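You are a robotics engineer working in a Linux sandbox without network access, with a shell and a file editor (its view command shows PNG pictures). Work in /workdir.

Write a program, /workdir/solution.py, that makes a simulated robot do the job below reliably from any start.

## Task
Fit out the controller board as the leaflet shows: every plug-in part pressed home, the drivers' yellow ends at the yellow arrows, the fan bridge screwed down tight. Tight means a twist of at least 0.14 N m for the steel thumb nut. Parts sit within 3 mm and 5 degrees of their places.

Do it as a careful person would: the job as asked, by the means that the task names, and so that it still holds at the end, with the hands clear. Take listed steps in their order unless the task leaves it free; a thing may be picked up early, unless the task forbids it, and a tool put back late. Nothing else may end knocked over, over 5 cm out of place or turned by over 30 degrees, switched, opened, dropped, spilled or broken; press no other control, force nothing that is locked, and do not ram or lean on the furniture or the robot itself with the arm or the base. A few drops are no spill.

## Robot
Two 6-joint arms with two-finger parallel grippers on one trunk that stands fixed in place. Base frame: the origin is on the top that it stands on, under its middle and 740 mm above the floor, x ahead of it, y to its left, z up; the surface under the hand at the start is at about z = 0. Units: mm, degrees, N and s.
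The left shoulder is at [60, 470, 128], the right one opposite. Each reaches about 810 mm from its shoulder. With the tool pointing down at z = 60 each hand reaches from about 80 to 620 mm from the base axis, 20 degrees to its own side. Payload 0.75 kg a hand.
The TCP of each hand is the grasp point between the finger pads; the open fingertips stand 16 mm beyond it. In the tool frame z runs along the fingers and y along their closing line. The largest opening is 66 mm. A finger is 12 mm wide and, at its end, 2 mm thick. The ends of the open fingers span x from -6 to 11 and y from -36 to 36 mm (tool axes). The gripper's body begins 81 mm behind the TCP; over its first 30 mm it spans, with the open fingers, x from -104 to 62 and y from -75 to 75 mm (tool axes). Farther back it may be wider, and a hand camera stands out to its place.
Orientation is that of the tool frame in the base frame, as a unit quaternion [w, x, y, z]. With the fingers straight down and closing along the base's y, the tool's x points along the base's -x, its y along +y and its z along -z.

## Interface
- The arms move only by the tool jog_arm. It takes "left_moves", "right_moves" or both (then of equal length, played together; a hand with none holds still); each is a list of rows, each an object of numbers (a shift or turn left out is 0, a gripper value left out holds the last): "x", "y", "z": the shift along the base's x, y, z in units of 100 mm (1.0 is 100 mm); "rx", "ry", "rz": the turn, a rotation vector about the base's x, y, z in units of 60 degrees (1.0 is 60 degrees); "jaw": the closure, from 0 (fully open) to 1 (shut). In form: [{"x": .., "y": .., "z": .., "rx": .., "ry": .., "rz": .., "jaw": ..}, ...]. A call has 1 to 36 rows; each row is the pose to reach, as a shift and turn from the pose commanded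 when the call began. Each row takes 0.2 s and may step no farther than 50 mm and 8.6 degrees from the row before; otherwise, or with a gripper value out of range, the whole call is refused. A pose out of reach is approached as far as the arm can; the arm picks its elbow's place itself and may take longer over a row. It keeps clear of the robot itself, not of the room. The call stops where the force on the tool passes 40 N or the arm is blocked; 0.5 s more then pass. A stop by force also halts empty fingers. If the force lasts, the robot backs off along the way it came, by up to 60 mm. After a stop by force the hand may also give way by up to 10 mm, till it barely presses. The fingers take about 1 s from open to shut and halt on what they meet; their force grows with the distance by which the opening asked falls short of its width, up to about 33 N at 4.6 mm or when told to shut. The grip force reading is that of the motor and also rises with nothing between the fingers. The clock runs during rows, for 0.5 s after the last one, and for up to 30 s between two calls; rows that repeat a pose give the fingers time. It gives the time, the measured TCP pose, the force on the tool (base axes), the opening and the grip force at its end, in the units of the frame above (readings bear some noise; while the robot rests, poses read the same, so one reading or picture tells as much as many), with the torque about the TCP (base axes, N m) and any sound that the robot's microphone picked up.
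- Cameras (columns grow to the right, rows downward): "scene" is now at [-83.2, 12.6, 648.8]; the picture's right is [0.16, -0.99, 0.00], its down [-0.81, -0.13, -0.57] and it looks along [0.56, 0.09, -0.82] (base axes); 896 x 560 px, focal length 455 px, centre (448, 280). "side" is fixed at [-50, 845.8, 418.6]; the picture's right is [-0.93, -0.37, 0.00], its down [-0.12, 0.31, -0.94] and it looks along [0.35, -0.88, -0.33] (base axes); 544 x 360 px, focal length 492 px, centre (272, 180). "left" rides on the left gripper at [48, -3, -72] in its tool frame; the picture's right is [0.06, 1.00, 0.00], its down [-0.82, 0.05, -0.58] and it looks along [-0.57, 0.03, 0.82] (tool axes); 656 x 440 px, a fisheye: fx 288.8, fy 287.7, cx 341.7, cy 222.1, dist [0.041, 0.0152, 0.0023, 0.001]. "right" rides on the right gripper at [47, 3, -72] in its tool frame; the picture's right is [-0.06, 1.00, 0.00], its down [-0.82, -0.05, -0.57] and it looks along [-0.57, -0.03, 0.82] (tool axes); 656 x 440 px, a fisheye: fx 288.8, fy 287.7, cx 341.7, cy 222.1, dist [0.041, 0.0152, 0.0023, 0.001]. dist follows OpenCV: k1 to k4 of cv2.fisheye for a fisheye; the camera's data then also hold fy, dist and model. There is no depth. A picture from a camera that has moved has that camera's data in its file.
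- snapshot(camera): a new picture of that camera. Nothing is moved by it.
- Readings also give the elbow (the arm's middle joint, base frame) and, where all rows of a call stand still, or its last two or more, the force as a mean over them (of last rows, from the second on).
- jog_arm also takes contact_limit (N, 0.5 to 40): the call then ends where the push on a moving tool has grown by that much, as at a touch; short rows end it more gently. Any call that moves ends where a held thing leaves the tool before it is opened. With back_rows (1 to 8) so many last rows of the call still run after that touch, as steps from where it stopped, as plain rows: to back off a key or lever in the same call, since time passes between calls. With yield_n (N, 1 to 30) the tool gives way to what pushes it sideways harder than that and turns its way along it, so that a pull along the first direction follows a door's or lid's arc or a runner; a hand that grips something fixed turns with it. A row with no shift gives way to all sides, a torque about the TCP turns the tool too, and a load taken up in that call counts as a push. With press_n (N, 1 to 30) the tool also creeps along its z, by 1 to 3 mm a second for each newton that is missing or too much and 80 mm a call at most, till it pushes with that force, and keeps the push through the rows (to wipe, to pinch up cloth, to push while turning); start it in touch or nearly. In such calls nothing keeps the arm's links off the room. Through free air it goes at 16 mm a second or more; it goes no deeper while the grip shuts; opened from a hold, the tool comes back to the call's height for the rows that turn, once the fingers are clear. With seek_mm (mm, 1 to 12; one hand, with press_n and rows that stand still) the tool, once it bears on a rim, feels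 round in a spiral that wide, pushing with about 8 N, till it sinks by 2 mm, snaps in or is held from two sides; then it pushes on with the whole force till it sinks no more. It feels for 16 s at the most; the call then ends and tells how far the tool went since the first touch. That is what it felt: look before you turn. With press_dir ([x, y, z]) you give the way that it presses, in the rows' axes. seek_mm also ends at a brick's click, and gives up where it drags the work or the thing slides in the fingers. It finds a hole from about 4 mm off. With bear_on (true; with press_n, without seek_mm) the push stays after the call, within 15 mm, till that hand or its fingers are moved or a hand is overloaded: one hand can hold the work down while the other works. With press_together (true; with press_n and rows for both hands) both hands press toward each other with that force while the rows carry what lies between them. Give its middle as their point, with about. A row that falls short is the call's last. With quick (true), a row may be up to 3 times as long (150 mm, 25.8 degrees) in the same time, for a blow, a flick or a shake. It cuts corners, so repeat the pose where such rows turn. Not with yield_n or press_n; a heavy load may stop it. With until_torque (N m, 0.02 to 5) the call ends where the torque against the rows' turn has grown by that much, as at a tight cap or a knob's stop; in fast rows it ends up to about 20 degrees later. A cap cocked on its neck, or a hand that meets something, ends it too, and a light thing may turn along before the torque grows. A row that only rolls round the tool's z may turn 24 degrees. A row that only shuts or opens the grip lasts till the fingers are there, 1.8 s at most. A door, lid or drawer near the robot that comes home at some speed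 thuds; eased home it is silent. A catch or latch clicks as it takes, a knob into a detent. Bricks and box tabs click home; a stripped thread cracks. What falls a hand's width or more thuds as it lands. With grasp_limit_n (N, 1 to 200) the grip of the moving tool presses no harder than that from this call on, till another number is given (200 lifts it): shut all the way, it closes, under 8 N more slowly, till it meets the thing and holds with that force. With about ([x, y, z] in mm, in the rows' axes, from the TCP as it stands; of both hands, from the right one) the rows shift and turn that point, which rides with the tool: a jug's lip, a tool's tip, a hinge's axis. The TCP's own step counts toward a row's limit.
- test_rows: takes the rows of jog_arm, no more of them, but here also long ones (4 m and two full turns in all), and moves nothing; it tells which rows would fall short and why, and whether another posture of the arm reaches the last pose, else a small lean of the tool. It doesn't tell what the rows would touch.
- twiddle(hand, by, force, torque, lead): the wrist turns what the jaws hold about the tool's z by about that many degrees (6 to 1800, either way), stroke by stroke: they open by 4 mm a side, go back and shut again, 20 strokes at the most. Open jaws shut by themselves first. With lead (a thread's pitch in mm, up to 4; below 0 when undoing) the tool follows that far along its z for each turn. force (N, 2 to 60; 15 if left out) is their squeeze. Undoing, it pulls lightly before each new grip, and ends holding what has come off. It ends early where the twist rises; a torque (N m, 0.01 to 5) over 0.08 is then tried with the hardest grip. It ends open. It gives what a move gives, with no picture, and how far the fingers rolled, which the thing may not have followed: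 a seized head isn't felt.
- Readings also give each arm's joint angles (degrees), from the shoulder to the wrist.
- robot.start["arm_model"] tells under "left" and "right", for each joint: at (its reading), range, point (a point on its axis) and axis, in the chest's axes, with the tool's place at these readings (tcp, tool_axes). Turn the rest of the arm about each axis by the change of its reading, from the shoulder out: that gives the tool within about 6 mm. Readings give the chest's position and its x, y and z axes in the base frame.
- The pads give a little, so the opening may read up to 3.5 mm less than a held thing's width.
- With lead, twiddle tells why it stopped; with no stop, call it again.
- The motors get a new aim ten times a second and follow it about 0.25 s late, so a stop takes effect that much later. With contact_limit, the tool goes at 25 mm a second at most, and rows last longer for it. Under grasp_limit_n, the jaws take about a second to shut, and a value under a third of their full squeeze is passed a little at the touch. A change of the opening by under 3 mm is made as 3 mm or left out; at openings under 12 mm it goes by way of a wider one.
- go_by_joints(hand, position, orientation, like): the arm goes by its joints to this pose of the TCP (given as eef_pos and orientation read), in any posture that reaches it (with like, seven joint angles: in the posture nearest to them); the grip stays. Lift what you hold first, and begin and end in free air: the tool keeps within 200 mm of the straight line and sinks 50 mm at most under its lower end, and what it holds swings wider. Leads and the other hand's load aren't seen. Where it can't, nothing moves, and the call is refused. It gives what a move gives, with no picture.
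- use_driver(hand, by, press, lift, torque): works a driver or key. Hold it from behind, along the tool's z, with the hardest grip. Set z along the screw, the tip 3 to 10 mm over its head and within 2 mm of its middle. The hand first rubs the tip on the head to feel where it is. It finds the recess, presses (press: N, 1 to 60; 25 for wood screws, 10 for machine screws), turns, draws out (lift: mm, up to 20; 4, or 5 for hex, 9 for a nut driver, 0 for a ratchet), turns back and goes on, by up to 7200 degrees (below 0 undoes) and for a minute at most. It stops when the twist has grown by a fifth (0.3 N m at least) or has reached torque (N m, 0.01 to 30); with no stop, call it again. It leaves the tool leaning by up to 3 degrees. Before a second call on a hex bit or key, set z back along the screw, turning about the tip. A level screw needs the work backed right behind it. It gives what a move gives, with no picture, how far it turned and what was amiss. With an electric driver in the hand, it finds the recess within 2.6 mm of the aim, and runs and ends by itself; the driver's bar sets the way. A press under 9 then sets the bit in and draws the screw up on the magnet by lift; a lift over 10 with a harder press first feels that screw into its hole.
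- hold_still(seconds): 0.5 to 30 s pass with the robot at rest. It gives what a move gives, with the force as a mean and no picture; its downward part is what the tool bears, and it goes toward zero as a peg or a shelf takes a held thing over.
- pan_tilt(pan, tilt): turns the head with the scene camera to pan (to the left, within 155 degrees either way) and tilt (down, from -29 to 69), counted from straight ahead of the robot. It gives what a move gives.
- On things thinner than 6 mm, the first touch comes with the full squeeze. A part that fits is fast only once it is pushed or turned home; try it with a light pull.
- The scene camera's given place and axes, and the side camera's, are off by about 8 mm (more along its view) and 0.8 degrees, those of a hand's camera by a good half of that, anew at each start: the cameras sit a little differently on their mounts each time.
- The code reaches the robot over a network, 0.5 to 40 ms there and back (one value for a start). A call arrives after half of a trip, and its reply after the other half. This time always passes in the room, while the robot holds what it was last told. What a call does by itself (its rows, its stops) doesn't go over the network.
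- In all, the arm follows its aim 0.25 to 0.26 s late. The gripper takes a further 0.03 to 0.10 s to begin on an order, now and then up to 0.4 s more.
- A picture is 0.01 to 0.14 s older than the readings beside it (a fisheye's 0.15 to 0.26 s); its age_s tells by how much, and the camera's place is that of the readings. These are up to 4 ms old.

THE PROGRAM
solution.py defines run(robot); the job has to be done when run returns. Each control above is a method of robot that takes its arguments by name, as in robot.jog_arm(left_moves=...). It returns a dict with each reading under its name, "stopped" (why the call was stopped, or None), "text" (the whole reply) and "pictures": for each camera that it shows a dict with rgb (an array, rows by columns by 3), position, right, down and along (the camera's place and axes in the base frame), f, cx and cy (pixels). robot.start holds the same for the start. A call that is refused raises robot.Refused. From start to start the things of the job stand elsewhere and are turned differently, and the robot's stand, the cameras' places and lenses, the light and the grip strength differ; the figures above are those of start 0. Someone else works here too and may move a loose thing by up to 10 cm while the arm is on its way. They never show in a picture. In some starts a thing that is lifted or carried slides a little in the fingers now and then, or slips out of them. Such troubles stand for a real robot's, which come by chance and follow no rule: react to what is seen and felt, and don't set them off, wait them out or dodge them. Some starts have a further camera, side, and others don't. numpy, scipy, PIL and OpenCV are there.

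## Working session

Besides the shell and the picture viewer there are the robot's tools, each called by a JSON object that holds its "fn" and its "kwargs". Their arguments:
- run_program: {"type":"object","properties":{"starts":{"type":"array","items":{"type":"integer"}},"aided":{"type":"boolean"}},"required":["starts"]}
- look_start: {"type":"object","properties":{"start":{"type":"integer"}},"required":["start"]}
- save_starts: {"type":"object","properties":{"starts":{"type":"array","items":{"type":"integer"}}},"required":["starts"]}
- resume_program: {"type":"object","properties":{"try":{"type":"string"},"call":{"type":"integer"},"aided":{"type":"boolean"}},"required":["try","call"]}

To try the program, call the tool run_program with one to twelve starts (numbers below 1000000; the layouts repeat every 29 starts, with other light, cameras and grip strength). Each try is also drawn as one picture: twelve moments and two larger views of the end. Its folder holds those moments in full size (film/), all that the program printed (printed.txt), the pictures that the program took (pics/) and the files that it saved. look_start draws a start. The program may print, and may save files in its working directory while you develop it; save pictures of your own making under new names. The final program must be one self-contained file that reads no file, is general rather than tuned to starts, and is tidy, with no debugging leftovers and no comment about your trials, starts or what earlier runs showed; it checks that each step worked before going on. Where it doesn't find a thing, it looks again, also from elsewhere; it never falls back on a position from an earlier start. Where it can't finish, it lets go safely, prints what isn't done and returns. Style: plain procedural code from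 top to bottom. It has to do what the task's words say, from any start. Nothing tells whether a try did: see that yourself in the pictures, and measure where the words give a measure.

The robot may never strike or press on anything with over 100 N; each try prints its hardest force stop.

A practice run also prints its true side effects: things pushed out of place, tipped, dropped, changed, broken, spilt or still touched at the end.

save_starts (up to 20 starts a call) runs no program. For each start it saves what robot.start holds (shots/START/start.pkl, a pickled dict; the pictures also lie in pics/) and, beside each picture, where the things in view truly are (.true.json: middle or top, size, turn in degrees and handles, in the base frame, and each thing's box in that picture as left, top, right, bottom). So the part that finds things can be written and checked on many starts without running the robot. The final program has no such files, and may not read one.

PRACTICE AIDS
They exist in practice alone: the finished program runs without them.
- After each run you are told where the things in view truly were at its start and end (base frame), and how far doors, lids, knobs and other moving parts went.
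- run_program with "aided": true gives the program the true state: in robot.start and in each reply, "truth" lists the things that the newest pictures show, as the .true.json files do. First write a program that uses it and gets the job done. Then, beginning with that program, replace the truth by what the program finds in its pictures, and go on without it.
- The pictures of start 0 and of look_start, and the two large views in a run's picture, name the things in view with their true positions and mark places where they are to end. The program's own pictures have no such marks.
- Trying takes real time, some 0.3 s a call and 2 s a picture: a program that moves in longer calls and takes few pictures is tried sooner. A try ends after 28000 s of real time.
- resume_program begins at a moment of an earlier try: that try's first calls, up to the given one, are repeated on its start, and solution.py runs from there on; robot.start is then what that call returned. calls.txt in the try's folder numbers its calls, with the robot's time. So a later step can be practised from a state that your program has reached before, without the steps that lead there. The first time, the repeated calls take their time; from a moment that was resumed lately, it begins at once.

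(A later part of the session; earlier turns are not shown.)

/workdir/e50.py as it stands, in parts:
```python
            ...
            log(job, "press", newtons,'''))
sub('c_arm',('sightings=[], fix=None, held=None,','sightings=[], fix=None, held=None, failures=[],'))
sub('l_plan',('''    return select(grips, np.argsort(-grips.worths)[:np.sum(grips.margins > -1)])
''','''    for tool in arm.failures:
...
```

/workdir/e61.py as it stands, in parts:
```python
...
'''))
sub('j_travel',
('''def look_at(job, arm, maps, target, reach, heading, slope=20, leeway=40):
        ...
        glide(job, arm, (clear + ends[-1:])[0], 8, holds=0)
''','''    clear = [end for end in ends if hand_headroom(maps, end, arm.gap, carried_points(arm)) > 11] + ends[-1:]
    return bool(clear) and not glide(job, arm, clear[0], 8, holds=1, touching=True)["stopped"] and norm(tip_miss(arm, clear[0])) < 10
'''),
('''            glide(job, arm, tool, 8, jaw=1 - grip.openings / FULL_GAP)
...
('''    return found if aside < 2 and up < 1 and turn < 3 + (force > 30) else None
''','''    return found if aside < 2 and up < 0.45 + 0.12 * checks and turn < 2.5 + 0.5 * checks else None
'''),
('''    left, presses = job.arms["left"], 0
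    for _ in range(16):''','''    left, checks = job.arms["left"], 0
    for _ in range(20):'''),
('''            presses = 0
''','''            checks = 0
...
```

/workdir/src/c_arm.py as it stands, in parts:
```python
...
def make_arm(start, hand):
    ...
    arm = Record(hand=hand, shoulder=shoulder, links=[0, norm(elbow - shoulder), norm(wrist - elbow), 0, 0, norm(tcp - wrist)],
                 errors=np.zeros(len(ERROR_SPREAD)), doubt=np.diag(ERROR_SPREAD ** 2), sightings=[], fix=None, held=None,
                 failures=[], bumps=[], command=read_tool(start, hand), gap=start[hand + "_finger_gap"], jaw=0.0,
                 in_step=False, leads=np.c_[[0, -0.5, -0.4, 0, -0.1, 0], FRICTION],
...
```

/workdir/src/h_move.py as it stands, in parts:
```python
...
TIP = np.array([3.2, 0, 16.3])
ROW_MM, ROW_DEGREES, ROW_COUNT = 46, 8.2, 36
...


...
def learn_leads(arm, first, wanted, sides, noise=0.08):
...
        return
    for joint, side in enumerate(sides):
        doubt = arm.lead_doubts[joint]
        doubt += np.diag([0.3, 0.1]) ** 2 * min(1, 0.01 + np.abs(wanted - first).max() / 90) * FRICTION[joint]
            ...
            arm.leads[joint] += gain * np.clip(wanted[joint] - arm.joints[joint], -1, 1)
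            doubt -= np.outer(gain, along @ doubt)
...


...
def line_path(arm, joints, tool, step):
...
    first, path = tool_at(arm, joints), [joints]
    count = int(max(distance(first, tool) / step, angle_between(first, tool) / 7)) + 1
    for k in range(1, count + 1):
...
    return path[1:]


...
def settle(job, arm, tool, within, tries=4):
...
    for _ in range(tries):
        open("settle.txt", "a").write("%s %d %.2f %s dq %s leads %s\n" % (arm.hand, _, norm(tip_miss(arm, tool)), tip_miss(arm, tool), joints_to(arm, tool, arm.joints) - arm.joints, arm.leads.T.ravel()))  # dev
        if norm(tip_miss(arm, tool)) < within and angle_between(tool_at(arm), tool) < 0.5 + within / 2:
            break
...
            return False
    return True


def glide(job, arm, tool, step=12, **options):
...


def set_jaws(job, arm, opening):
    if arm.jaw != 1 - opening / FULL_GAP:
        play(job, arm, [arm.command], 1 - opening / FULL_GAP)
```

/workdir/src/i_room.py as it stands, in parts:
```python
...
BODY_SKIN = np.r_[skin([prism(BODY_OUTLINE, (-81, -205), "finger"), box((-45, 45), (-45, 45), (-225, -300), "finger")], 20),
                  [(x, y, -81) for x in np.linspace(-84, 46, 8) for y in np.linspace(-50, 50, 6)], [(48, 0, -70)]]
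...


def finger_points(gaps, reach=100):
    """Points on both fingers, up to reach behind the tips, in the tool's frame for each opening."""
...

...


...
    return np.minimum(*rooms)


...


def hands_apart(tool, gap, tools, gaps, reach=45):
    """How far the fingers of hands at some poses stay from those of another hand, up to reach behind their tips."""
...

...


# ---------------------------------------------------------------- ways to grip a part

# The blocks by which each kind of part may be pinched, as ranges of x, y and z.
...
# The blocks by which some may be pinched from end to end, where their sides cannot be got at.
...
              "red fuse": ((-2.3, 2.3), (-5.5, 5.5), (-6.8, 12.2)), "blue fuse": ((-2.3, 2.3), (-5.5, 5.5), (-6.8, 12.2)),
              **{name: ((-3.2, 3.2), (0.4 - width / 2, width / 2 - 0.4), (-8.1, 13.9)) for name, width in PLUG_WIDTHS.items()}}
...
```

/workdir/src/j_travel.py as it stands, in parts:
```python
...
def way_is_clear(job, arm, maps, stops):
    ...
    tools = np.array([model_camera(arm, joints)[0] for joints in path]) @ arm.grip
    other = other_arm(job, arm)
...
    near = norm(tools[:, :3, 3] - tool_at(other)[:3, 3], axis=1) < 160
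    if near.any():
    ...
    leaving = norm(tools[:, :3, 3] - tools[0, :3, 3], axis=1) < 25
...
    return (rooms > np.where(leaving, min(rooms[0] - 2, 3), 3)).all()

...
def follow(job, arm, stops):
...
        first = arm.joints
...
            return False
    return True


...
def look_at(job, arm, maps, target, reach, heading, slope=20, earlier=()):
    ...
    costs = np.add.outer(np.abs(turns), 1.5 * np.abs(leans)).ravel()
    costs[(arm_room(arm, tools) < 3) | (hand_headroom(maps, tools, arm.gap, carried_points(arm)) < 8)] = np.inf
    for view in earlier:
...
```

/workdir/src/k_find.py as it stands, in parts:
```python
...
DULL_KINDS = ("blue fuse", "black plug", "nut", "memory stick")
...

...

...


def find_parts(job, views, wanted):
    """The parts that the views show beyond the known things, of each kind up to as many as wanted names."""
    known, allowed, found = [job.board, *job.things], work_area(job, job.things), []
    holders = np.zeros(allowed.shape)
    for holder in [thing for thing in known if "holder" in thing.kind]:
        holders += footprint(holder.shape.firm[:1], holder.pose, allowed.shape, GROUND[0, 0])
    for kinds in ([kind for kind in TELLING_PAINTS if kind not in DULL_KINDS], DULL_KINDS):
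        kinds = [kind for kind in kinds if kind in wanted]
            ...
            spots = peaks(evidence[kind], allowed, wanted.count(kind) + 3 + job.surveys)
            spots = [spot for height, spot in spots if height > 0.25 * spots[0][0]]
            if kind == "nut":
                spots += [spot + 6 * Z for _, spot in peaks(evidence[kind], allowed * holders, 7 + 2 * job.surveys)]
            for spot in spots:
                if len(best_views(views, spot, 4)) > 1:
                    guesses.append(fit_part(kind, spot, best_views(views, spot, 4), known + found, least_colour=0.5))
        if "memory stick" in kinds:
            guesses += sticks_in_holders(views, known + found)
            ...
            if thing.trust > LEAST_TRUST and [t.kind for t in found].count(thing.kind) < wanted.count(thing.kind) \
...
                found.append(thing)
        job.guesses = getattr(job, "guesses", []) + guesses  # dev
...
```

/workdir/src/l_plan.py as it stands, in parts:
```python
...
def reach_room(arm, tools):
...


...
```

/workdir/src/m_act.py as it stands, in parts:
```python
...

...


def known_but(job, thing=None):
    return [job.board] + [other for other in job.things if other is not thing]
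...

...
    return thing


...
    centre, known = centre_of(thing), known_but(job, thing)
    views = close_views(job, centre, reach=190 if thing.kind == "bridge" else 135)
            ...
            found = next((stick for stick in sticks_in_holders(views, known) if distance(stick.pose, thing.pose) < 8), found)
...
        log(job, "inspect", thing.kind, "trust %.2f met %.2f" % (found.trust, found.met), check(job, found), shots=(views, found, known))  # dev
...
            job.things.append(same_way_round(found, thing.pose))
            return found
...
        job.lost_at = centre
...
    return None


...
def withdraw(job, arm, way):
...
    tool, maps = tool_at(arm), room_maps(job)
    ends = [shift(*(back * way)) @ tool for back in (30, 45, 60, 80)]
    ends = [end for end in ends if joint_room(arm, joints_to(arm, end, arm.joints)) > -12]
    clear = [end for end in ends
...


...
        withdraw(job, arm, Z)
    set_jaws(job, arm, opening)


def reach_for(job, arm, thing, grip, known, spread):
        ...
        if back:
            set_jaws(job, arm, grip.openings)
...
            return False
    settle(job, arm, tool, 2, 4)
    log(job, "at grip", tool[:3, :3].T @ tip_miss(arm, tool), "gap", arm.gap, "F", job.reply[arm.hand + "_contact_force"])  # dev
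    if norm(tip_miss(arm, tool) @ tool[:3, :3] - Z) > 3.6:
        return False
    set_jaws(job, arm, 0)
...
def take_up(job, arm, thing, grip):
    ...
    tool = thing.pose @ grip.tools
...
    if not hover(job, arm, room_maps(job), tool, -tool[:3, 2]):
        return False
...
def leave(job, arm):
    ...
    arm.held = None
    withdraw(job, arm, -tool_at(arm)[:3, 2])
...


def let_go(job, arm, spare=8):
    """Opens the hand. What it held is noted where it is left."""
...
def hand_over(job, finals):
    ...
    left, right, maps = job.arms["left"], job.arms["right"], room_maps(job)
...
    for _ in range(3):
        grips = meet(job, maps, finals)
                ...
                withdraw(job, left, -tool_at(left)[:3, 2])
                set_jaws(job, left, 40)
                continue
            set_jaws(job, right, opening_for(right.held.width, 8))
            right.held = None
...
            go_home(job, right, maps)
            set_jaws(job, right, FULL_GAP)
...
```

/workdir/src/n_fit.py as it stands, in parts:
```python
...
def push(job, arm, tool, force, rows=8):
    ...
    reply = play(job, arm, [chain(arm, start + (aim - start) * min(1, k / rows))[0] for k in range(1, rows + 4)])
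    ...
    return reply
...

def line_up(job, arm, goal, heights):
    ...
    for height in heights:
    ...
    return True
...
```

```bash
cd /workdir; cat > e1.py <<'EOF'
from edit import sub
sub('c_arm',
 ("held=None, failures=[],\n                 command","held=None,\n                 failures=[], bumps=[], command"),
)
sub('h_move',
 ('''    """Updates, for each joint, how far it sags and how far friction holds it back."""
    for joint, side in enumerate(sides):
''','''    """Updates, for each joint, how far it sags and how far friction holds it back, unless the arm was kept from its aim."""
    if np.abs(wanted - arm.joints).max() > 2.5:
        return
    for joint, side in enumerate(sides):
'''),
 ('''            doubt -= np.outer(gain, along @ doubt)
''','''            doubt -= np.outer(gain, along @ doubt)
    arm.leads = np.clip(arm.leads, *LEAD_LIMITS)
'''),
 ('''ROW_MM, ROW_DEGREES, ROW_COUNT = 46, 8.2, 36
''','''ROW_MM, ROW_DEGREES, ROW_COUNT = 46, 8.2, 36
LEAD_LIMITS = np.c_[[-0.5, -2.4, -1.3, -0.9, -0.9, -0.9], 0 * FRICTION], np.c_[[0.5, 0.2, 0.5, 0.9, 0.9, 0.9], 2 * FRICTION]
'''),
 ('''    """Joint readings that take the tool straight from where it is at joints to a pose."""
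''','''    """Joint readings that take the tool straight from where it is at joints toward a pose, as far as the arm reaches."""
'''),
 ('''        path.append(joints_to(arm, between(first, tool, k / count), path[-1]))
    return path[1:]
''','''        further = joints_to(arm, between(first, tool, k / count), path[-1])
        path.append(further if np.abs(further - path[-1]).max() < 45 else path[-1])
    return path[1:]
'''),
 ('''    """Brings the fingertips to a pose to within so many mm, by small corrections."""
    for _ in range(tries):
''','''    """Brings the fingertips to a pose to within so many mm, by small corrections. Returns False if something stops them."""
    leads = arm.leads.copy()
    for _ in range(tries):
'''),
 ('''        drive(job, arm, line_path(arm, arm.joints, tool, 6))


def glide(job, arm, tool, step=12, **options):
    """Takes the tool along a straight line, so many mm a row."""
    return drive(job, arm, line_path(arm, arm.joints, tool, step), **options)
''','''        before = tip_miss(arm, tool)
        stopped = drive(job, arm, line_path(arm, arm.joints, tool, 6))["stopped"]
        if stopped or (norm(before) > 3 and tip_miss(arm, tool) @ before > 0.9 * before @ before and before @ tool[:3, 2] < -2):
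            arm.leads = leads
            log(job, "settle stopped", before, tip_miss(arm, tool))  # dev
            return False
    return True


def glide(job, arm, tool, step=12, **options):
    """Takes the tool along a straight line, so many mm a row. Returns False if the robot stops the move."""
    return not drive(job, arm, line_path(arm, arm.joints, tool, step), **options)["stopped"]
'''),
)
sub('i_room',
 ('''def hands_apart(''','''def opening_headroom(maps, tool):
    """How far an empty hand stays over things, however wide it is open."""
    return min(hand_headroom(maps, tool, gap) for gap in (0, FULL_GAP / 2, FULL_GAP))


def own_room(arm, tools):
    """How far the hand at these poses stays outside the room that the robot keeps clear round the arm's foot."""
    rooms = [norm(carry_each(tools, points)[..., :2] - arm.shoulder[:2], axis=-1).min(-1) - radius
             for points, radius in ((FINGER_CORNERS, 115), (BODY_CORNERS, 72))]
    return np.minimum(*rooms)


def arm_room(arm, tools):
    """How much room an arm has at these poses, in degrees to a joint's limit or mm to its own foot."""
    return np.minimum(joint_room(arm, joints_to(arm, tools, UPRIGHT_WRIST)), 2 * own_room(arm, tools))


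def hands_apart('''),
 ('''def finger_points(''','''FINGER_CORNERS = np.array([(x, y * side, z) for solid in finger_solids(1) for x, y, z in np.r_[solid.lower, solid.upper] + FULL_GAP / 2 * Y
                           for side in (1, -1)])
BODY_CORNERS = np.array([(x, y, z) for x, y in BODY_OUTLINE for z in (-81, -205)] + [(x, y, -300) for x in (-45, 45) for y in (-45, 45)])


def finger_points('''),
 ('''[(48, 0, -70)]]


FINGER_CORNERS''','''[(48, 0, -70)]]
FINGER_CORNERS'''),
 ('''# ---------------------------------------------------------------- ways to grip a part
''','''def forearm_apart(arm, tools):
    """How far hands at some poses stay from an arm's forearm."""
    elbow, wrist = chain(arm, arm.joints)[1][[2, 4]]
    offsets = carry_each(tools, np.r_[BODY_SKIN[::3], FINGER_CORNERS]) - elbow
    shares = np.clip(offsets @ (wrist - elbow) / norm(wrist - elbow) ** 2, 0, 1)
    return norm(offsets - shares[..., None] * (wrist - elbow), axis=-1).min(-1) - 45


# ---------------------------------------------------------------- ways to grip a part
'''),
 ('''END_BLOCKS = {"red fuse"''','''END_BLOCKS = {"driver": ((-4.5, 9.4), (-6.8, 6.8), (-6.1, 17)),
              "red fuse"'''),
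)
sub('j_travel',
 ('''    other = other_arm(job, arm)
    rooms = np.minimum(hand_headroom(maps, tools, arm.gap, carried_points(arm)), bodies_apart(tool_at(other), tools) - 10)
''','''    other = other_arm(job, arm)
    berth = 10 + np.minimum(18, 0.2 * np.min([norm(tools[:, :3, 3] - end[:3, 3], axis=1) for end in tools[[0, -1]]], 0))
    rooms = np.minimum(bodies_apart(tool_at(other), tools), forearm_apart(other, tools)) - berth
    rooms = np.minimum(rooms, hand_headroom(maps, tools, arm.gap, carried_points(arm)))
'''),
 ('''    return (rooms > np.where(leaving''','''    for bump in arm.bumps:
        rooms[~leaving & (np.abs(path - bump)[:, :3].max(1) < 3)] = -1
    return (rooms > np.where(leaving'''),
 ('''    return all(swing(job, arm, joints, rest=joints is stops[-1]) for joints in stops)
''','''    """Goes from stop to stop. Where the arm meets something, it notes the spot and goes back. Returns whether it arrived."""
    for joints in stops:
        first = arm.joints
        if not swing(job, arm, joints, rest=joints is stops[-1]):
            arm.bumps.append(arm.joints)
            swing(job, arm, first)
            return False
    return True
'''),
 ('''(joint_room(arm, joints) < 3) |''','''(arm_room(arm, tools) < 3) |'''),
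)
sub('l_plan',
 ('''    """The least room of the joints at these poses, a little back from them and a little over them."""
    stations = np.array([tools, tools @ shift(0, 0, -STANDOFF), shift(0, 0, 30) @ tools])
    return joint_room(arm, joints_to(arm, stations, UPRIGHT_WRIST)).min(0)
''','''    """The least room of the arm at these poses, a little back from them and a little over them."""
    return arm_room(arm, np.array([tools, tools @ shift(0, 0, -STANDOFF), shift(0, 0, 30) @ tools])).min(0)
'''),
)
sub('m_act',
 ('''def inspect(job, thing, least_trust=0.05):
    """Measures a thing's pose in close views. Returns it, or None if it is not there."""
''','''def squared_up(thing, goal, views, known):
    """A part at its socket is taken to stand square in it, unless the views clearly speak against that."""
    square = make_thing(thing.kind, goal)
    square.met = refine(square, views, known, prior=SQUARE)
    if square.met > max(thing.met - 0.065, 0.27):
        square.trust = max(thing.trust, LEAST_TRUST)
        return square
    return thing


def inspect(job, thing, goal=None):
    """Measures a thing's pose in close views; goal is given if it should be there. Returns it, or None if it is not found."""
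'''),
 ('''        log(job, "inspect", thing.kind,''','''        if goal is not None and thing.kind != "bridge":
            found = squared_up(found, goal, views, known)
        log(job, "inspect", thing.kind,'''),
 ('''        if found.trust > least_trust:
            job.things.append(same_way_round(found, thing.pose))
            return found
    job.lost_at = centre
    return None
''','''        if found.trust > (0.05 if goal is None else 0.01):
            job.things.append(same_way_round(found, thing.pose))
            return found
    if getattr(thing, "trust", 1) > SURE_TRUST or goal is not None:
        job.lost_at = centre
    elif len(views) > 1:
        job.phantoms.append(thing)
    return None
'''),
 ('''def known_but(job''','''SQUARE = np.diag(np.array([0.3, 0.3, 3, 0.004, 0.004, 0.004]) ** -2)


def known_but(job'''),
 ('''        joints = joints_to(arm, start, UPRIGHT_WRIST)
        if joint_room(arm, joints) > 0 and hand_headroom(maps, start, arm.gap, carried_points(arm)) > 6 and travel(job, arm, maps, joints):
''','''        if arm_room(arm, start) > 0 and hand_headroom(maps, start, arm.gap, carried_points(arm)) > 6 \\
                and travel(job, arm, maps, joints_to(arm, start, UPRIGHT_WRIST)):
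'''),
 ('''    """Moves the tool straight along way till it is clear of things. Returns whether it got away."""
''','''    """Moves the tool straight along way till it is clear of things, if empty with room to open. Returns whether it got away."""
'''),
 ('''    clear = [end for end in ends if hand_headroom(maps, end, arm.gap, carried_points(arm)) > 11] + ends[-1:]
    return bool(clear) and not glide(job, arm, clear[0], 8, touching=True)["stopped"] and distance(tool, tool_at(arm)) > 10
''','''    clear = [end for end in ends
             if (hand_headroom(maps, end, arm.gap, carried_points(arm)) if arm.held else opening_headroom(maps, end)) > 11]
    return bool(ends) and glide(job, arm, (clear + ends[-1:])[0], 8, touching=True) and distance(tool, tool_at(arm)) > 10


def open_hand(job, arm, opening=FULL_GAP):
    """Opens an empty hand, raising it first if things are in the fingers' way."""
    if abs(arm.gap - opening) > 3 and opening_headroom(room_maps(job), tool_at(arm)) < 5:
        withdraw(job, arm, Z)
    set_jaws(job, arm, opening)
'''),
 ('''            set_jaws(job, arm, grip.openings)
            glide(job, arm, tool, 8)
        else:
            glide(job, arm, tool, 2.5, touching=True)
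        settle(job, arm, tool, 0.6, 3)
    settle(job, arm, tool, 2, 4)
''','''            set_jaws(job, arm, grip.openings)
        if not (glide(job, arm, tool, 8 if back else 2.5, touching=not back) and settle(job, arm, tool, 0.6, 3)):
            return False
    settle(job, arm, tool, 2, 4)
'''),
 ('''    set_jaws(job, arm, FULL_GAP)
    if not hover(job, arm, room_maps(job), tool, -tool[:3, 2]):''','''    open_hand(job, arm)
    if not hover(job, arm, room_maps(job), tool, -tool[:3, 2]):'''),
 ('''    withdraw(job, arm, -tool_at(arm)[:3, 2])
    set_jaws(job, arm, FULL_GAP)


def let_go''','''    withdraw(job, arm, -tool_at(arm)[:3, 2])
    open_hand(job, arm)


def let_go'''),
 ('''    set_jaws(job, left, 40)
    for _ in range(3):''','''    open_hand(job, left, 40)
    for _ in range(3):'''),
 ('''            glide(job, right, tool_at(right) @ shift(0, 0, -STANDOFF), 8, holds=0)
''','''            ends = tool_at(right) @ np.array([shift(0, 0, -back) for back in (STANDOFF, 70, 90)])
            glide(job, right, ends[max(np.sum(arm_room(right, ends) > 2) - 1, 0)], 10, holds=0)
'''),
)
sub('n_fit',
 ('''heights):
    """Brings the held part down to each height over its goal in turn, by the hand's pictures. Returns whether it is still held."""''',
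  '''heights):
    """Brings the held part down to each height over its goal in turn, by the hand's pictures. Returns whether it got there."""'''),
 ('''        if distance(tool, tool_at(arm)) > 2:
            glide(job, arm, tool, 8 if distance(tool, tool_at(arm)) > 8 else 1.5)
        settle(job, arm, tool, 0.35 if height == heights[-1] else 0.8, 4)
''','''        way = distance(tool, tool_at(arm))
        if way > 2 and not glide(job, arm, tool, 8 if way > 8 else 1.5):
            return False
        if not settle(job, arm, tool, 0.35 if height == heights[-1] else 0.8, 4) and job.reply["stopped"]:
            return False
'''),
 ('''    set_jaws(job, arm, 29)
    if not hover(''','''    open_hand(job, arm, 29)
    if not hover('''),
)
sub('k_find',
 ('HEIGHTS, LEAST_TRUST = (4, 10, 16, 23, 32), 0.025','HEIGHTS, LEAST_TRUST, SURE_TRUST = (4, 10, 16, 23, 32), 0.025, 0.14'),
 ('''                    and not overlaps(thing, [t for t in known + found if t.kind in PART_SOLIDS]):
''','''                    and not overlaps(thing, [t for t in known + found if t.kind in PART_SOLIDS]) and not is_phantom(job, thing):
'''),
 ('''def find_parts(''','''def is_phantom(job, thing):
    """Whether a faint find lies where a close look has shown nothing of its kind."""
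    return thing.trust < SURE_TRUST and any(other.kind == thing.kind and norm(centre_of(other) - centre_of(thing)) < 12 for other in job.phantoms)


def find_parts('''),
)
sub('o_run',
 ('''    found = inspect(job, thing, 0.01 if abs(felt) < 2 else 0.05)
''','''    found = inspect(job, thing, nearest_goal(thing, goals) if abs(felt) < 2 else None)
'''),
 ('''up < 0.45 + 0.12 * checks and''','''up < 0.5 + 0.12 * checks and'''),
 ('''    left, checks = job.arms["left"], 0
    for _ in range(20):
''','''    left, checks, troubles = job.arms["left"], 0, len(job.troubles)
    for arm in job.arms.values():
        arm.bumps = []
    for _ in range(24):
'''),
 ('''                return True
        else:
            fetch(job, kind, goals)
    return False
''','''                return True
        elif len(job.troubles) > troubles + 1 and not job.arms["right"].held:
            troubles = len(job.troubles)
            look_again(job)
        else:
            fetch(job, kind, goals)
    return False


def is_done(job, kind, goals):
    return any(thing.kind == kind and misfit(thing, goals)[0] < 5 for thing in job.fitted)


def review(job):
    """Looks over the plug-in parts that were fitted. Any that no longer seems to sit right counts as loose again."""
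    views = [view for y in (45, -45) for view in close_views(job, carry(job.board.pose, (0, y, 25)), (-110, 0, 110), 175, 25)]
    for thing in [thing for thing in job.fitted if thing.kind in PART_SOLIDS and thing.kind != "nut"]:
        goals = next(goals for kind, goals in job.tasks if kind == thing.kind and misfit(thing, goals)[0] < 5)
        near, known, seen = best_views(views, centre_of(thing), 4), known_but(job, thing), make_thing(thing.kind, thing.pose)
        if len(near) > 1:
            seen.met, seen.trust = refine(seen, near, known), 1
            seen = squared_up(seen, nearest_goal(thing, goals), near, known)
            log(job, "review", thing.kind, "met %.2f" % seen.met, np.round(misfit(seen, goals), 1), check(job, seen), shots=(near, seen, known))  # dev
            if seen.met < 0.27 * FAINTNESS.get(thing.kind, 1) or np.any(np.greater(misfit(seen, goals), (2, 0.9, 4))):
                job.fitted = [other for other in job.fitted if other is not thing]


def work_through(job, tasks):
    """Does those of the steps that are not done, in their order. Returns whether all are."""
    return all(is_done(job, kind, goals) or do_task(job, kind, goals) for kind, goals in tasks)
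'''),
 ('''fitted=[], tasks=[], troubles=[], free_spots=[], surveys=0, lost_at=None)''','''fitted=[], tasks=[], troubles=[], free_spots=[], phantoms=[], surveys=0,
                  lost_at=None)'''),
 ('''        for kind, goals in job.tasks:
            if not do_task(job, kind, goals):
                break
''','''        plugging = [task for task in job.tasks if task[0] not in ("bridge", "nut")]
        if work_through(job, plugging):
            review(job)
            work_through(job, job.tasks)
'''),
 ('''    undone = [kind for kind, _ in job.tasks[len(job.fitted):]] if job.tasks else ["all"]''',
  '''    undone = [kind for kind, goals in job.tasks if not is_done(job, kind, goals)] if job.tasks else ["all"]'''),
)
EOF
python3 e1.py && grep -n "glide(.*\[\"stopped\"\]\|inspect(job" src/*.py | cut -c1-160; cat t63.py
```

```text
src/m_act.py:48:def inspect(job, thing, goal=None):
src/o_run.py:55:    thing = inspect(job, loose(job, kind)[0])
src/o_run.py:78:    found = inspect(job, thing, nearest_goal(thing, goals) if abs(felt) < 2 else None)
from xp import *
import multiprocessing as mp
def one(run):
    ck=min(glob.glob(run+'/ck/*.pkl'),key=lambda f:int(os.path.basename(f)[:-4]))
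    job,_=pickle.load(open(ck,'rb')); D=pickle.load(open(run+'/survey.pkl','rb')); V=[fat(v) for v in D['views']]
    job.robot=Record(truth=D['truth'],n=0); job.things=[]; job.surroundings=surroundings(job,job.board.pose); t0=time.process_time()
    dev.log=lambda *a,**k:None
    take_stock(job,V); off=np.r_[job.grid%50-25,0]
    T=[(KIND[n],np.array(o['centre'])+off) for n,l in D['truth'].items() if n in KIND for o in l]
    out=[]
    for k,c in T:
        d=min([norm(centre_of(t)-c) for t in job.things if t.kind==k],default=99)
        if d>3: out.append('MISS %s %s d%.0f'%(k,c.round(),d))
    real=lambda t:min([norm(centre_of(t)-c) for k,c in T if t.kind==k],default=99)
    for t in job.things:
        if t.kind in PART_SOLIDS and real(t)>6: out.append('PHANTOM %s %s trust %.2f met %.2f'%(t.kind,centre_of(t).round(),t.trust,t.met))
        elif t.kind in PART_SOLIDS and t.trust<0.12: out.append('weak %s %.2f met %.2f'%(t.kind,t.trust,t.met))
    for t in job.guesses:
        if real(t)>12 and t.trust>0.02 and not any(t is u for u in job.things): out.append('rival %s %.2f'%(t.kind,t.trust))
    return '%s %.0fs %s'%(run[5:],time.process_time()-t0,'; '.join(out))
if __name__=='__main__':
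    watchdog(560)
    runs=[os.path.dirname(f) for p in sys.argv[1:] for f in sorted(glob.glob('runs/%s*/survey.pkl'%p))]
    with mp.Pool(4) as p:
        for l in p.imap(one,runs): print(l,flush=True)
```

```bash
cd /workdir; cat > t75.py <<'EOF'
from xp import *
watchdog(400)
run='runs/031_start43'
ck=min(glob.glob(run+'/ck/*.pkl'),key=lambda f:int(os.path.basename(f)[:-4]))
job,_=pickle.load(open(ck,'rb')); D=pickle.load(open(run+'/survey.pkl','rb')); V=[fat(v) for v in D['views']]
off=np.r_[job.grid%50-25,0]; c=np.array([278,351,13.])+off; known=[job.board]+job.things
print([(t.kind,centre_of(t).round()) for t in job.things if norm(centre_of(t)-c)<60], STAGES)
near=best_views(V,c,4); show('nut',[overlay(v,[],known,c,40,4,1.15) for v in near],4)
for d in ((0,0),(5,0),(0,-7),(7,7),(-10,0),(0,12)):
    t0=time.process_time(); s=c+[*d,0]; t=fit_part('nut',s,best_views(V,s,4),known,least_colour=0.5); print(d,'%.2f %.2f %.2f'%(t.trust,t.met,t.colour),(centre_of(t)-c).round(),t.pose[2,2].round(2),'%.1fs'%(time.process_time()-t0))
EOF
timeout 400 python3 t75.py
```

```text
[('driver holder', array([338., 350.,   6.])), ('driver', array([243., 352.,   8.]))] [(644, 4, 3.0, 0.05, 3), (200, 8, 2.2, 0.14, 3), (100, 12, 1.3, 0.12, 2), (50, 20, 0.9, 0.09, 2), (25, 30, 0.5, 0.06, 1), (14, 40, 0.3, 0.035, 1)]
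(0, 0) 0.13 0.76 -0.19 [ 1.  1. -0.] 1.0 0.7s
(5, 0) 0.13 0.76 -0.19 [ 1.  1. -0.] 1.0 0.4s
(0, -7) 0.13 0.75 -0.19 [ 1.  1. -0.] 1.0 0.4s
(7, 7) 0.13 0.76 -0.19 [ 1.  1. -0.] 1.0 0.4s
(-10, 0) 0.13 0.76 -0.20 [ 1.  1. -0.] 1.0 0.4s
(0, 12) 0.13 0.76 -0.20 [ 1.  1. -0.] 1.0 0.4s
```

View /workdir/v/nut.png

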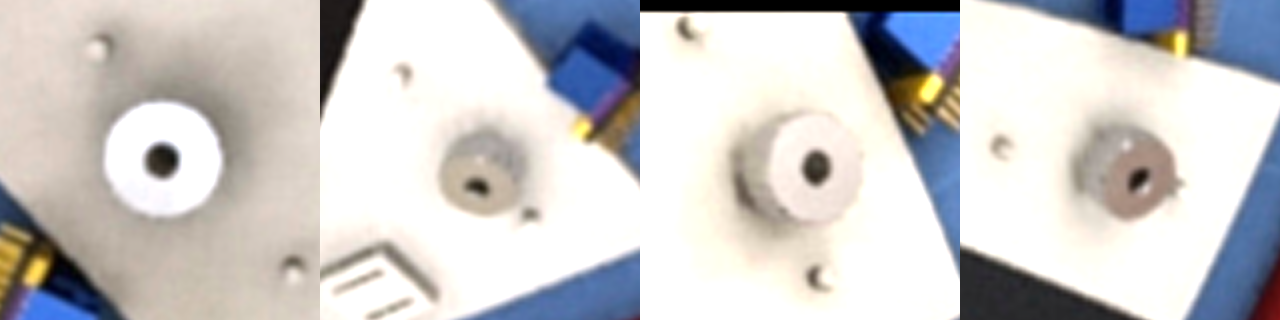

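```bash
cd /workdir; cat > e2.py <<'EOF'
from edit import sub
sub('k_find',
 ('''    holders = np.zeros(allowed.shape)
    for holder in [thing for thing in known if "holder" in thing.kind]:
        holders += footprint(holder.shape.firm[:1], holder.pose, allowed.shape, GROUND[0, 0])
''',''),
 ('''            spots = [spot for height, spot in spots if height > 0.25 * spots[0][0]]
            if kind == "nut":
                spots += [spot + 6 * Z for _, spot in peaks(evidence[kind], allowed * holders, 7 + 2 * job.surveys)]
            for spot in spots:
                if len(best_views(views, spot, 4)) > 1:
                    guesses.append(fit_part(kind, spot, best_views(views, spot, 4), known + found, least_colour=0.5))
''','''            fits = fits_at(kind, [spot for height, spot in spots if height > 0.25 * spots[0][0]], views, known + found)
            if kind == "nut" and sum(thing.trust > SURE_TRUST for thing in fits) < wanted.count(kind):
                spots = [spot for holder in known if "holder" in holder.kind for spot in carry(holder.pose, HOLDER_SPOTS)]
                fits += [thing for thing in fits_at(kind, spots, views, known + found) if thing.met > 0.5]
            guesses += fits
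'''),
 ('''def is_phantom(''','''def fits_at(kind, spots, views, known):
    """The best fit of a part at each of the spots that at least two views show."""
    nears = [best_views(views, spot, 4) for spot in spots]
    return [fit_part(kind, spot, near, known, least_colour=0.5) for spot, near in zip(spots, nears) if len(near) > 1]


def is_phantom('''),
 ('''HEIGHTS, LEAST_TRUST''','''# A nut hardly differs in colour from a holder, so it is tried for at all these spots on one.
HOLDER_SPOTS = np.array([(x, y, 14) for x in range(-72, 73, 18) for y in range(-38, 39, 19)])
HEIGHTS, LEAST_TRUST'''),
)
sub('o_run',
 ('''def review(job):
    """Looks over the plug-in parts that were fitted. Any that no longer seems to sit right counts as loose again."""
''','''def review(job, hidden=()):
    """Looks over the fitted parts, but for some hidden kinds. Any that no longer seems to sit right counts as loose again."""
'''),
 ('''if thing.kind in PART_SOLIDS and thing.kind != "nut"]:
        goals''','''if thing.kind not in hidden]:
        goals'''),
 ('''            review(job)
            work_through(job, job.tasks)
''','''            review(job)
            if work_through(job, job.tasks):
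                review(job, ("driver", "bridge", "nut"))
                work_through(job, job.tasks)
'''),
)
EOF
python3 e2.py; sed -i 's/job.things=\[\]; job.surr/job.things=[]; job.phantoms=[]; job.surr/; s/mp.Pool(4)/mp.Pool(2)/' t63.py; (timeout 560 python3 t63.py 031_start43 031_start21 031_start24 031_start27 > /tmp/t63.out 2>&1 &)
cat > solution.py <<'EOF'
import sys; sys.path.insert(0,'/workdir')
from xp import *
def state(job,arm,holder,tag):
    job.robot.snapshot(camera=arm.hand)
    T=[(o['centre'],o.get('yaw'),o.get('tilt')) for n,l in job.robot.truth.items() if n==holder.kind or KIND.get(n)==arm.held.kind for o in l if norm(np.subtract(o['centre'],tool_at(arm)[:3,3]))<(120 if n==holder.kind else 25)]
    log(job,tag,T,'gap',arm.gap,'F',job.reply[arm.hand+'_contact_force'],job.reply[arm.hand+'_torque'])
def run(robot):
    n={'26':85,'63':86}[START]; job,m=restore(robot,'032_start'+START,n); arm=job.arms[m.hand]; holder=m.holder; first=tool_at(arm); pivot=m.thing.pose[:3,3]
    for a in job.arms.values(): a.bumps=[]
    def turned(axis,a,up=0): return shift(*(pivot+up*Z))@pose(turn_about(axis,a))@shift(*-pivot)@first
    def test(tag):
        ease_off(job,arm); glide(job,arm,first,3,touching=True); glide(job,arm,shift(0,0,11)@first,3,touching=True); state(job,arm,holder,tag+' lifted'); glide(job,arm,first,3,touching=True)
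    for name,way in (('y',holder.pose[:3,1]),('x',holder.pose[:3,0])):
        for s in (1,-1):
            push(job,arm,first,25*Z); push(job,arm,shift(*(2*s*way))@first,25*Z-20*s*way); state(job,arm,holder,'press %s %d'%(name,s)); test(name)
    for a in (20,-20):
        push(job,arm,first,25*Z); push(job,arm,turned(Z,a),25*Z); state(job,arm,holder,'twist %d'%a); test('twist')
    stiff=unit(np.cross(first[:3,1],Z))
    for a in (20,-20):
        push(job,arm,first,25*Z); push(job,arm,turned(stiff,a),25*Z); state(job,arm,holder,'rock %d'%a); test('rock')
EOF
sed -i 's/reply\["left_contact_force"\], reply\["left_torque"\]/reply[arm.hand + "_contact_force"], reply[arm.hand + "_torque"]/' src/n_fit.py
```

```text
(no output)
```

{"fn": "resume_program", "kwargs": {"try": "032_start26", "call": 85, "aided": true}}

```text
start 26: the program ran to its end; ended at 217 s after 65 calls; force stops 1, the hardest at 40 N; side effects: ctl driver is still touched; picture: runs/036_start26/film.png
truly, at the start (base frame, mm): fan bridge middle [454.0, 146.0, 23.0], turned -100.0 degrees; stepper driver middle [289.0, 333.0, 19.0], turned -90.0 degrees; stepper driver middle [164.0, 281.0, 12.0], turned 100.0 degrees; stepper driver middle [314.0, 412.0, 10.0], turned 94.0 degrees; stepper driver middle [435.0, 264.0, 12.0], turned -60.0 degrees; red fuse middle [89.0, 33.0, 3.0], turned 164.0 degrees; blue fuse middle [458.0, 12.0, 3.0], turned 106.0 degrees; grey relay middle [127.0, 190.0, 8.0], turned -14.0 degrees; memory stick middle [268.0, -34.0, 28.0], turned -90.0 degrees; green terminal plug middle [295.0, 40.0, 12.0], turned 53.0 degrees; orange terminal plug middle [297.0, -17.0, 12.0], turned 135.0 degrees; black terminal plug middle [464.0, -80.0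, 5.0], turned -58.0 degrees; steel thumb nut middle [70.0, 320.0, 7.0], turned 148.0 degrees; steel thumb nut middle [210.0, 215.0, 9.0], turned 156.0 degrees; black thumb nut middle [280.0, 630.0, 94.0], turned -90.0 degrees; motor pinion middle [280.0, 595.0, 60.0], turned to 0.0 degrees (shut 0.0, open 360.0)
truly, at the end (base frame, mm): fan bridge middle [454.0, 146.0, 23.0], turned -100.0 degrees; stepper driver middle [289.0, 332.0, 24.0], turned -90.0 degrees; stepper driver middle [164.0, 281.0, 12.0], turned 100.0 degrees; stepper driver middle [324.0, 443.0, 10.0], turned 91.0 degrees; stepper driver middle [435.0, 264.0, 12.0], turned -60.0 degrees; red fuse middle [89.0, 33.0, 3.0], turned 164.0 degrees; blue fuse middle [458.0, 12.0, 3.0], turned 106.0 degrees; grey relay middle [127.0, 190.0, 8.0], turned -14.0 degrees; memory stick middle [268.0, -34.0, 28.0], turned -90.0 degrees; green terminal plug middle [295.0, 40.0, 12.0], turned 53.0 degrees; orange terminal plug middle [297.0, -17.0, 12.0], turned 135.0 degrees; black terminal plug middle [464.0, -80.0, 5.0], turned -58.0 degrees; steel thumb nut middle [70.0, 320.0, 7.0], turned 148.0 degrees; steel thumb nut middle [210.0, 215.0, 9.0], turned 156.0 degrees; driver holder middle [290.0, 348.0, 11.0], turned -90.0 degrees; red scrap tray middle [295.0, 499.0, 12.0], turned -85.0 degrees
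truly, parts that move: motor pinion turns from 0 (shut) to 360 (open) degrees: 0 at the start, 0 to 0 on the way, 0 at the end
```

{"fn": "resume_program", "kwargs": {"try": "032_start63", "call": 86, "aided": true}}

```text
start 63: the program crashed; ended at 226 s after 59 calls; force stops 0; side effects: ctl relay is still touched; picture: runs/037_start63/film.png
truly, at the start (base frame, mm): fan bridge middle [460.0, 165.0, 23.0], turned -99.0 degrees; stepper driver middle [227.0, 372.0, 18.0], turned -85.0 degrees; stepper driver middle [170.0, 298.0, 14.0], turned -52.0 degrees; stepper driver middle [478.0, 347.0, 12.0], turned 15.0 degrees; stepper driver middle [309.0, 315.0, 14.0], turned 58.0 degrees; red fuse middle [182.0, -30.0, 3.0], turned 163.0 degrees; blue fuse middle [386.0, 263.0, 3.0], turned 136.0 degrees; grey relay middle [441.0, -4.0, 24.0], turned -4.0 degrees; memory stick middle [343.0, -25.0, 28.0], turned -94.0 degrees; green terminal plug middle [197.0, 98.0, 6.0], turned -35.0 degrees; orange terminal plug middle [392.0, 0.0, 12.0], turned 79.0 degrees; black terminal plug middle [447.0, 41.0, 11.0], turned 58.0 degrees; steel thumb nut middle [130.0, 197.0, 7.0], turned -54.0 degrees; steel thumb nut middle [403.0, 339.0, 7.0], turned 177.0 degrees; red scrap tray middle [295.0, 472.0, 12.0], turned -90.0 degrees; motor pinion middle [280.0, 595.0, 60.0], turned to 0.0 degrees (shut 0.0, open 360.0)
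truly, at the end (base frame, mm): fan bridge middle [459.0, 181.0, 23.0], turned -99.0 degrees; stepper driver middle [227.0, 372.0, 18.0], turned -85.0 degrees; stepper driver middle [170.0, 298.0, 14.0], turned -52.0 degrees; stepper driver middle [478.0, 347.0, 12.0], turned 15.0 degrees; stepper driver middle [309.0, 315.0, 14.0], turned 58.0 degrees; red fuse middle [157.0, -34.0, 3.0], turned 172.0 degrees; blue fuse middle [386.0, 263.0, 3.0], turned 136.0 degrees; grey relay middle [437.0, -4.0, 25.0], turned -3.0 degrees; memory stick middle [339.0, -25.0, 28.0], turned -93.0 degrees; green terminal plug middle [197.0, 98.0, 6.0], turned -35.0 degrees; orange terminal plug middle [388.0, -1.0, 12.0], turned 81.0 degrees; black terminal plug middle [433.0, 21.0, 11.0], turned 3.0 degrees; steel thumb nut middle [130.0, 197.0, 7.0], turned -54.0 degrees; steel thumb nut middle [403.0, 339.0, 7.0], turned 177.0 degrees; plug holder middle [362.0, 0.0, 8.0], turned -93.0 degrees; bridge rest middle [459.0, 181.0, 6.0], turned -99.0 degrees
truly, parts that move: motor pinion turns from 0 (shut) to 360 (open) degrees: 0 at the start, 0 to 0 on the way, 0 at the end
Traceback (most recent call last):
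  File "solution.py", line 20, in run
    push(job,arm,first,25*Z); push(job,arm,turned(stiff,a),25*Z); state(job,arm,holder,'rock %d'%a); test('rock')
                              ~~~~^^^^^^^^^^^^^^^^^^^^^^^^^^^^^^
  File "/workdir/src/n_fit.py", line 18, in push
    reply = play(job, arm, [chain(arm, start + (aim - start) * min(1, k / rows))[0] for k in range(1, rows + 4)])
  File "/workdir/src/h_move.py", line 28, in play
    count = int(max(distance(first, command) / ROW_MM, angle_between(first, command) / ROW_DEGREES)) + 1
            ~~~^^^^^^^^^^^^^^^^^^^^^^^^^^^^^^^^^^^^^^^^^^^^^^^^^^^^^^^^^^^^^^^^^^^^^^^^^^^^^^^^^^^^^
ValueError: cannot convert float NaN to integer
```

```bash
cd /workdir; for r in $(ls -d runs/* | tail -2); do echo $r; cut -c1-220 $r/log.txt; done; cat /tmp/t63.out
```

```text
runs/036_start26
119/88/1 press y 1 [([302.0, 388.0, 6.0], -92.0, 0), ([301.0, 373.0, 18.0], -92.0, 1)] gap 12.5 F [-0.8, -18.5, 18.8] [-0.61, 0.2, 0.16] 
125/92/1 y lifted [([289.0, 347.0, 16.0], -90.0, 2), ([288.0, 332.0, 29.0], -90.0, 2)] gap 11.8 F [0.6, 0.7, -3.7] [-0.05, 0.03, -0.03] 
133/96/1 press y -1 [([277.0, 320.0, 6.0], -90.0, 0), ([276.0, 305.0, 18.0], -90.0, 1)] gap 12.5 F [2.2, 34.0, 21.4] [0.72, -0.09, -0.38] 
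133/97/1 stop left stopped in row 1 (left hand): the force on the tool passed its limit at 40 N (the readings are from after the stop); the commanded pose is now the measured one [0.7, 0.4, -1.6] 
139/101/1 y lifted [([289.0, 348.0, 18.0], -90.0, 1), ([288.0, 333.0, 29.0], -90.0, 2)] gap 11.8 F [-1.9, 0.2, -3.5] [-0.08, -0.16, -0.02] 
146/105/1 press x 1 [([322.0, 365.0, 6.0], -92.0, 0), ([320.0, 350.0, 19.0], -92.0, 3)] gap 11.8 F [-3.6, 1.4, 1.3] [-0.01, 0.18, 0.07] 
153/109/1 x lifted [([290.0, 347.0, 18.0], -90.0, 2), ([289.0, 332.0, 31.0], -90.0, 3)] gap 11.8 F [2.7, -0.7, -2.9] [0.04, 0.08, 0.04] 
160/113/1 press x -1 [([258.0, 332.0, 6.0], -88.0, 0), ([258.0, 317.0, 18.0], -88.0, 2), ([276.0, 305.0, 18.0], -90.0, 1)] gap 11.8 F [10.0, -0.2, 21.9] [-0.03, -0.24, -0.04] 
166/117/1 x lifted [([291.0, 347.0, 18.0], -90.0, 1), ([290.0, 332.0, 31.0], -90.0, 5)] gap 11.8 F [3.4, -1.7, -2.4] [-0.03, 0.09, 0.01] 
174/121/1 twist 20 [([286.0, 347.0, 6.0], -76.0, 0), ([289.0, 332.0, 18.0], -75.0, 3)] gap 12.2 F [5.4, -3.9, 16.5] [-0.09, 0.21, -0.37] 
178/125/1 twist lifted [([291.0, 347.0, 19.0], -91.0, 1), ([290.0, 332.0, 31.0], -91.0, 3)] gap 11.8 F [1.6, -1.5, -2.7] [-0.1, -0.07, -0.01] 
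186/129/1 twist -20 [([292.0, 346.0, 6.0], -105.0, 0), ([287.0, 332.0, 18.0], -105.0, 2)] gap 11.8 F [2.1, 0.0, 16.0] [0.11, 0.24, 0.38] 
190/133/1 twist lifted [([289.0, 348.0, 18.0], -89.0, 1), ([289.0, 333.0, 31.0], -89.0, 1)] gap 11.8 F [0.9, 0.2, -3.7] [-0.12, -0.05, 0.02] 
198/137/1 rock 20 [([282.0, 338.0, 6.0], -88.0, 0), ([282.0, 322.0, 18.0], -87.0, 4), ([287.0, 333.0, 18.0], -89.0, 2)] gap 13.9 F [-1.1, 10.0, 21.4] [-0.47, 0.0, -0.02] 
202/141/1 rock lifted [([290.0, 347.0, 19.0], -90.0, 3), ([289.0, 333.0, 32.0], -90.0, 2)] gap 11.8 F [0.3, 0.7, -3.6] [-0.11, -0.09, -0.02] 
210/145/1 rock -20 [([287.0, 359.0, 6.0], -93.0, 0), ([286.0, 344.0, 18.0], -93.0, 6)] gap 13.7 F [0.8, -7.6, 25.9] [0.35, 0.3, -0.05] 
215/149/1 rock lifted [([290.0, 348.0, 22.0], -90.0, 1), ([289.0, 333.0, 34.0], -90.0, 1)] gap 11.8 F [0.9, 0.3, -2.2] [-0.03, 0.08, 0.01] 
runs/037_start63
120/89/1 press y 1 [([417.0, 38.0, 8.0], -73.0, 0), ([488.0, 61.0, 23.0], 14.0, 3)] gap 16.2 F [-0.5, -14.7, 23.0] [-0.45, -0.07, 0.55] 
129/93/1 y lifted [([365.0, 0.0, 11.0], -93.0, 1), ([440.0, -3.0, 27.0], -3.0, 2)] gap 14.4 F [-0.2, 0.7, -0.6] [-0.03, -0.19, 0.02] 
136/97/1 press y -1 [([276.0, -64.0, 8.0], -99.0, 0), ([350.0, -74.0, 23.0], -9.0, 7)] gap 14.4 F [1.4, 8.5, 18.0] [0.28, -0.35, -0.01] 
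148/102/1 y lifted [([366.0, 1.0, 11.0], -93.0, 2), ([441.0, -2.0, 30.0], -3.0, 2)] gap 14.4 F [-5.2, 6.9, -3.9] [-0.14, -0.14, -0.02] 
155/106/1 press x 1 [([444.0, 40.0, 8.0], -77.0, 0), ([517.0, 57.0, 23.0], 9.0, 3)] gap 15.3 F [-3.3, -6.1, 12.6] [-0.18, 0.22, 0.52] 
165/110/1 x lifted [([365.0, 0.0, 19.0], -93.0, 3), ([441.0, -3.0, 30.0], -3.0, 4)] gap 14.4 F [-2.3, 2.1, -2.9] [-0.13, -0.23, -0.01] 
172/114/1 press x -1 [([250.0, -52.0, 8.0], -98.0, 0), ([325.0, -60.0, 23.0], -8.0, 5)] gap 14.4 F [6.3, 1.5, 25.0] [0.13, -0.44, -0.01] 
186/119/1 x lifted [([368.0, 1.0, 12.0], -94.0, 3), ([442.0, -3.0, 32.0], -4.0, 3)] gap 14.4 F [4.6, -4.9, -0.4] [0.0, -0.01, -0.02] 
193/123/1 twist 20 [([358.0, -27.0, 8.0], -77.0, 0), ([431.0, -8.0, 23.0], 15.0, 2)] gap 14.4 F [-3.5, 10.2, 18.8] [-0.11, -0.32, -0.31] 
198/127/1 twist lifted [([366.0, 2.0, 12.0], -93.0, 2), ([441.0, -2.0, 31.0], -4.0, 2)] gap 14.4 F [-1.7, 2.6, -3.1] [-0.11, -0.13, 0.04] 
205/131/1 twist -20 [([364.0, 8.0, 8.0], -99.0, 0), ([438.0, -3.0, 23.0], -14.0, 2)] gap 15.3 F [9.1, -11.6, 21.1] [0.18, -0.06, 0.87] 
210/135/1 twist lifted [([367.0, 1.0, 16.0], -93.0, 2), ([442.0, -3.0, 35.0], -3.0, 2)] gap 14.4 F [3.3, -4.7, -1.0] [0.11, -0.1, -0.01] 
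217/139/1 rock 20 [([361.0, 1.0, 8.0], -93.0, 0), ([436.0, 1.0, 25.0], -3.0, 17)] gap 14.4 F [7.3, -12.8, 22.9] [0.13, 0.14, -0.02] 
221/143/1 rock lifted [([368.0, 1.0, 13.0], -94.0, 3), ([442.0, -3.0, 35.0], -4.0, 2)] gap 14.4 F [4.8, -7.0, -1.0] [0.1, -0.02, 0.04] 
031_start43 56s MISS driver [216. 357.  12.] d28; rival orange plug 0.03; rival black plug 0.04; rival nut 0.04; rival nut 0.03; rival nut 0.03; rival nut 0.03; rival memory stick 0.07; rival memory stick 0.04; rival memory stick 0.05
031_start21 23s MISS driver [290. 353.  14.] d27; rival blue fuse 0.03; rival nut 0.04; rival nut 0.02; rival memory stick 0.03; rival memory stick 0.06
031_start24 18s MISS nut [134. 326.   7.] d5; rival driver 0.03; rival memory stick 0.08; rival memory stick 0.07; rival memory stick 0.03
031_start27 52s rival orange plug 0.05; rival black plug 0.03; rival nut 0.03; rival nut 0.03; rival memory stick 0.04; rival memory stick 0.03
```

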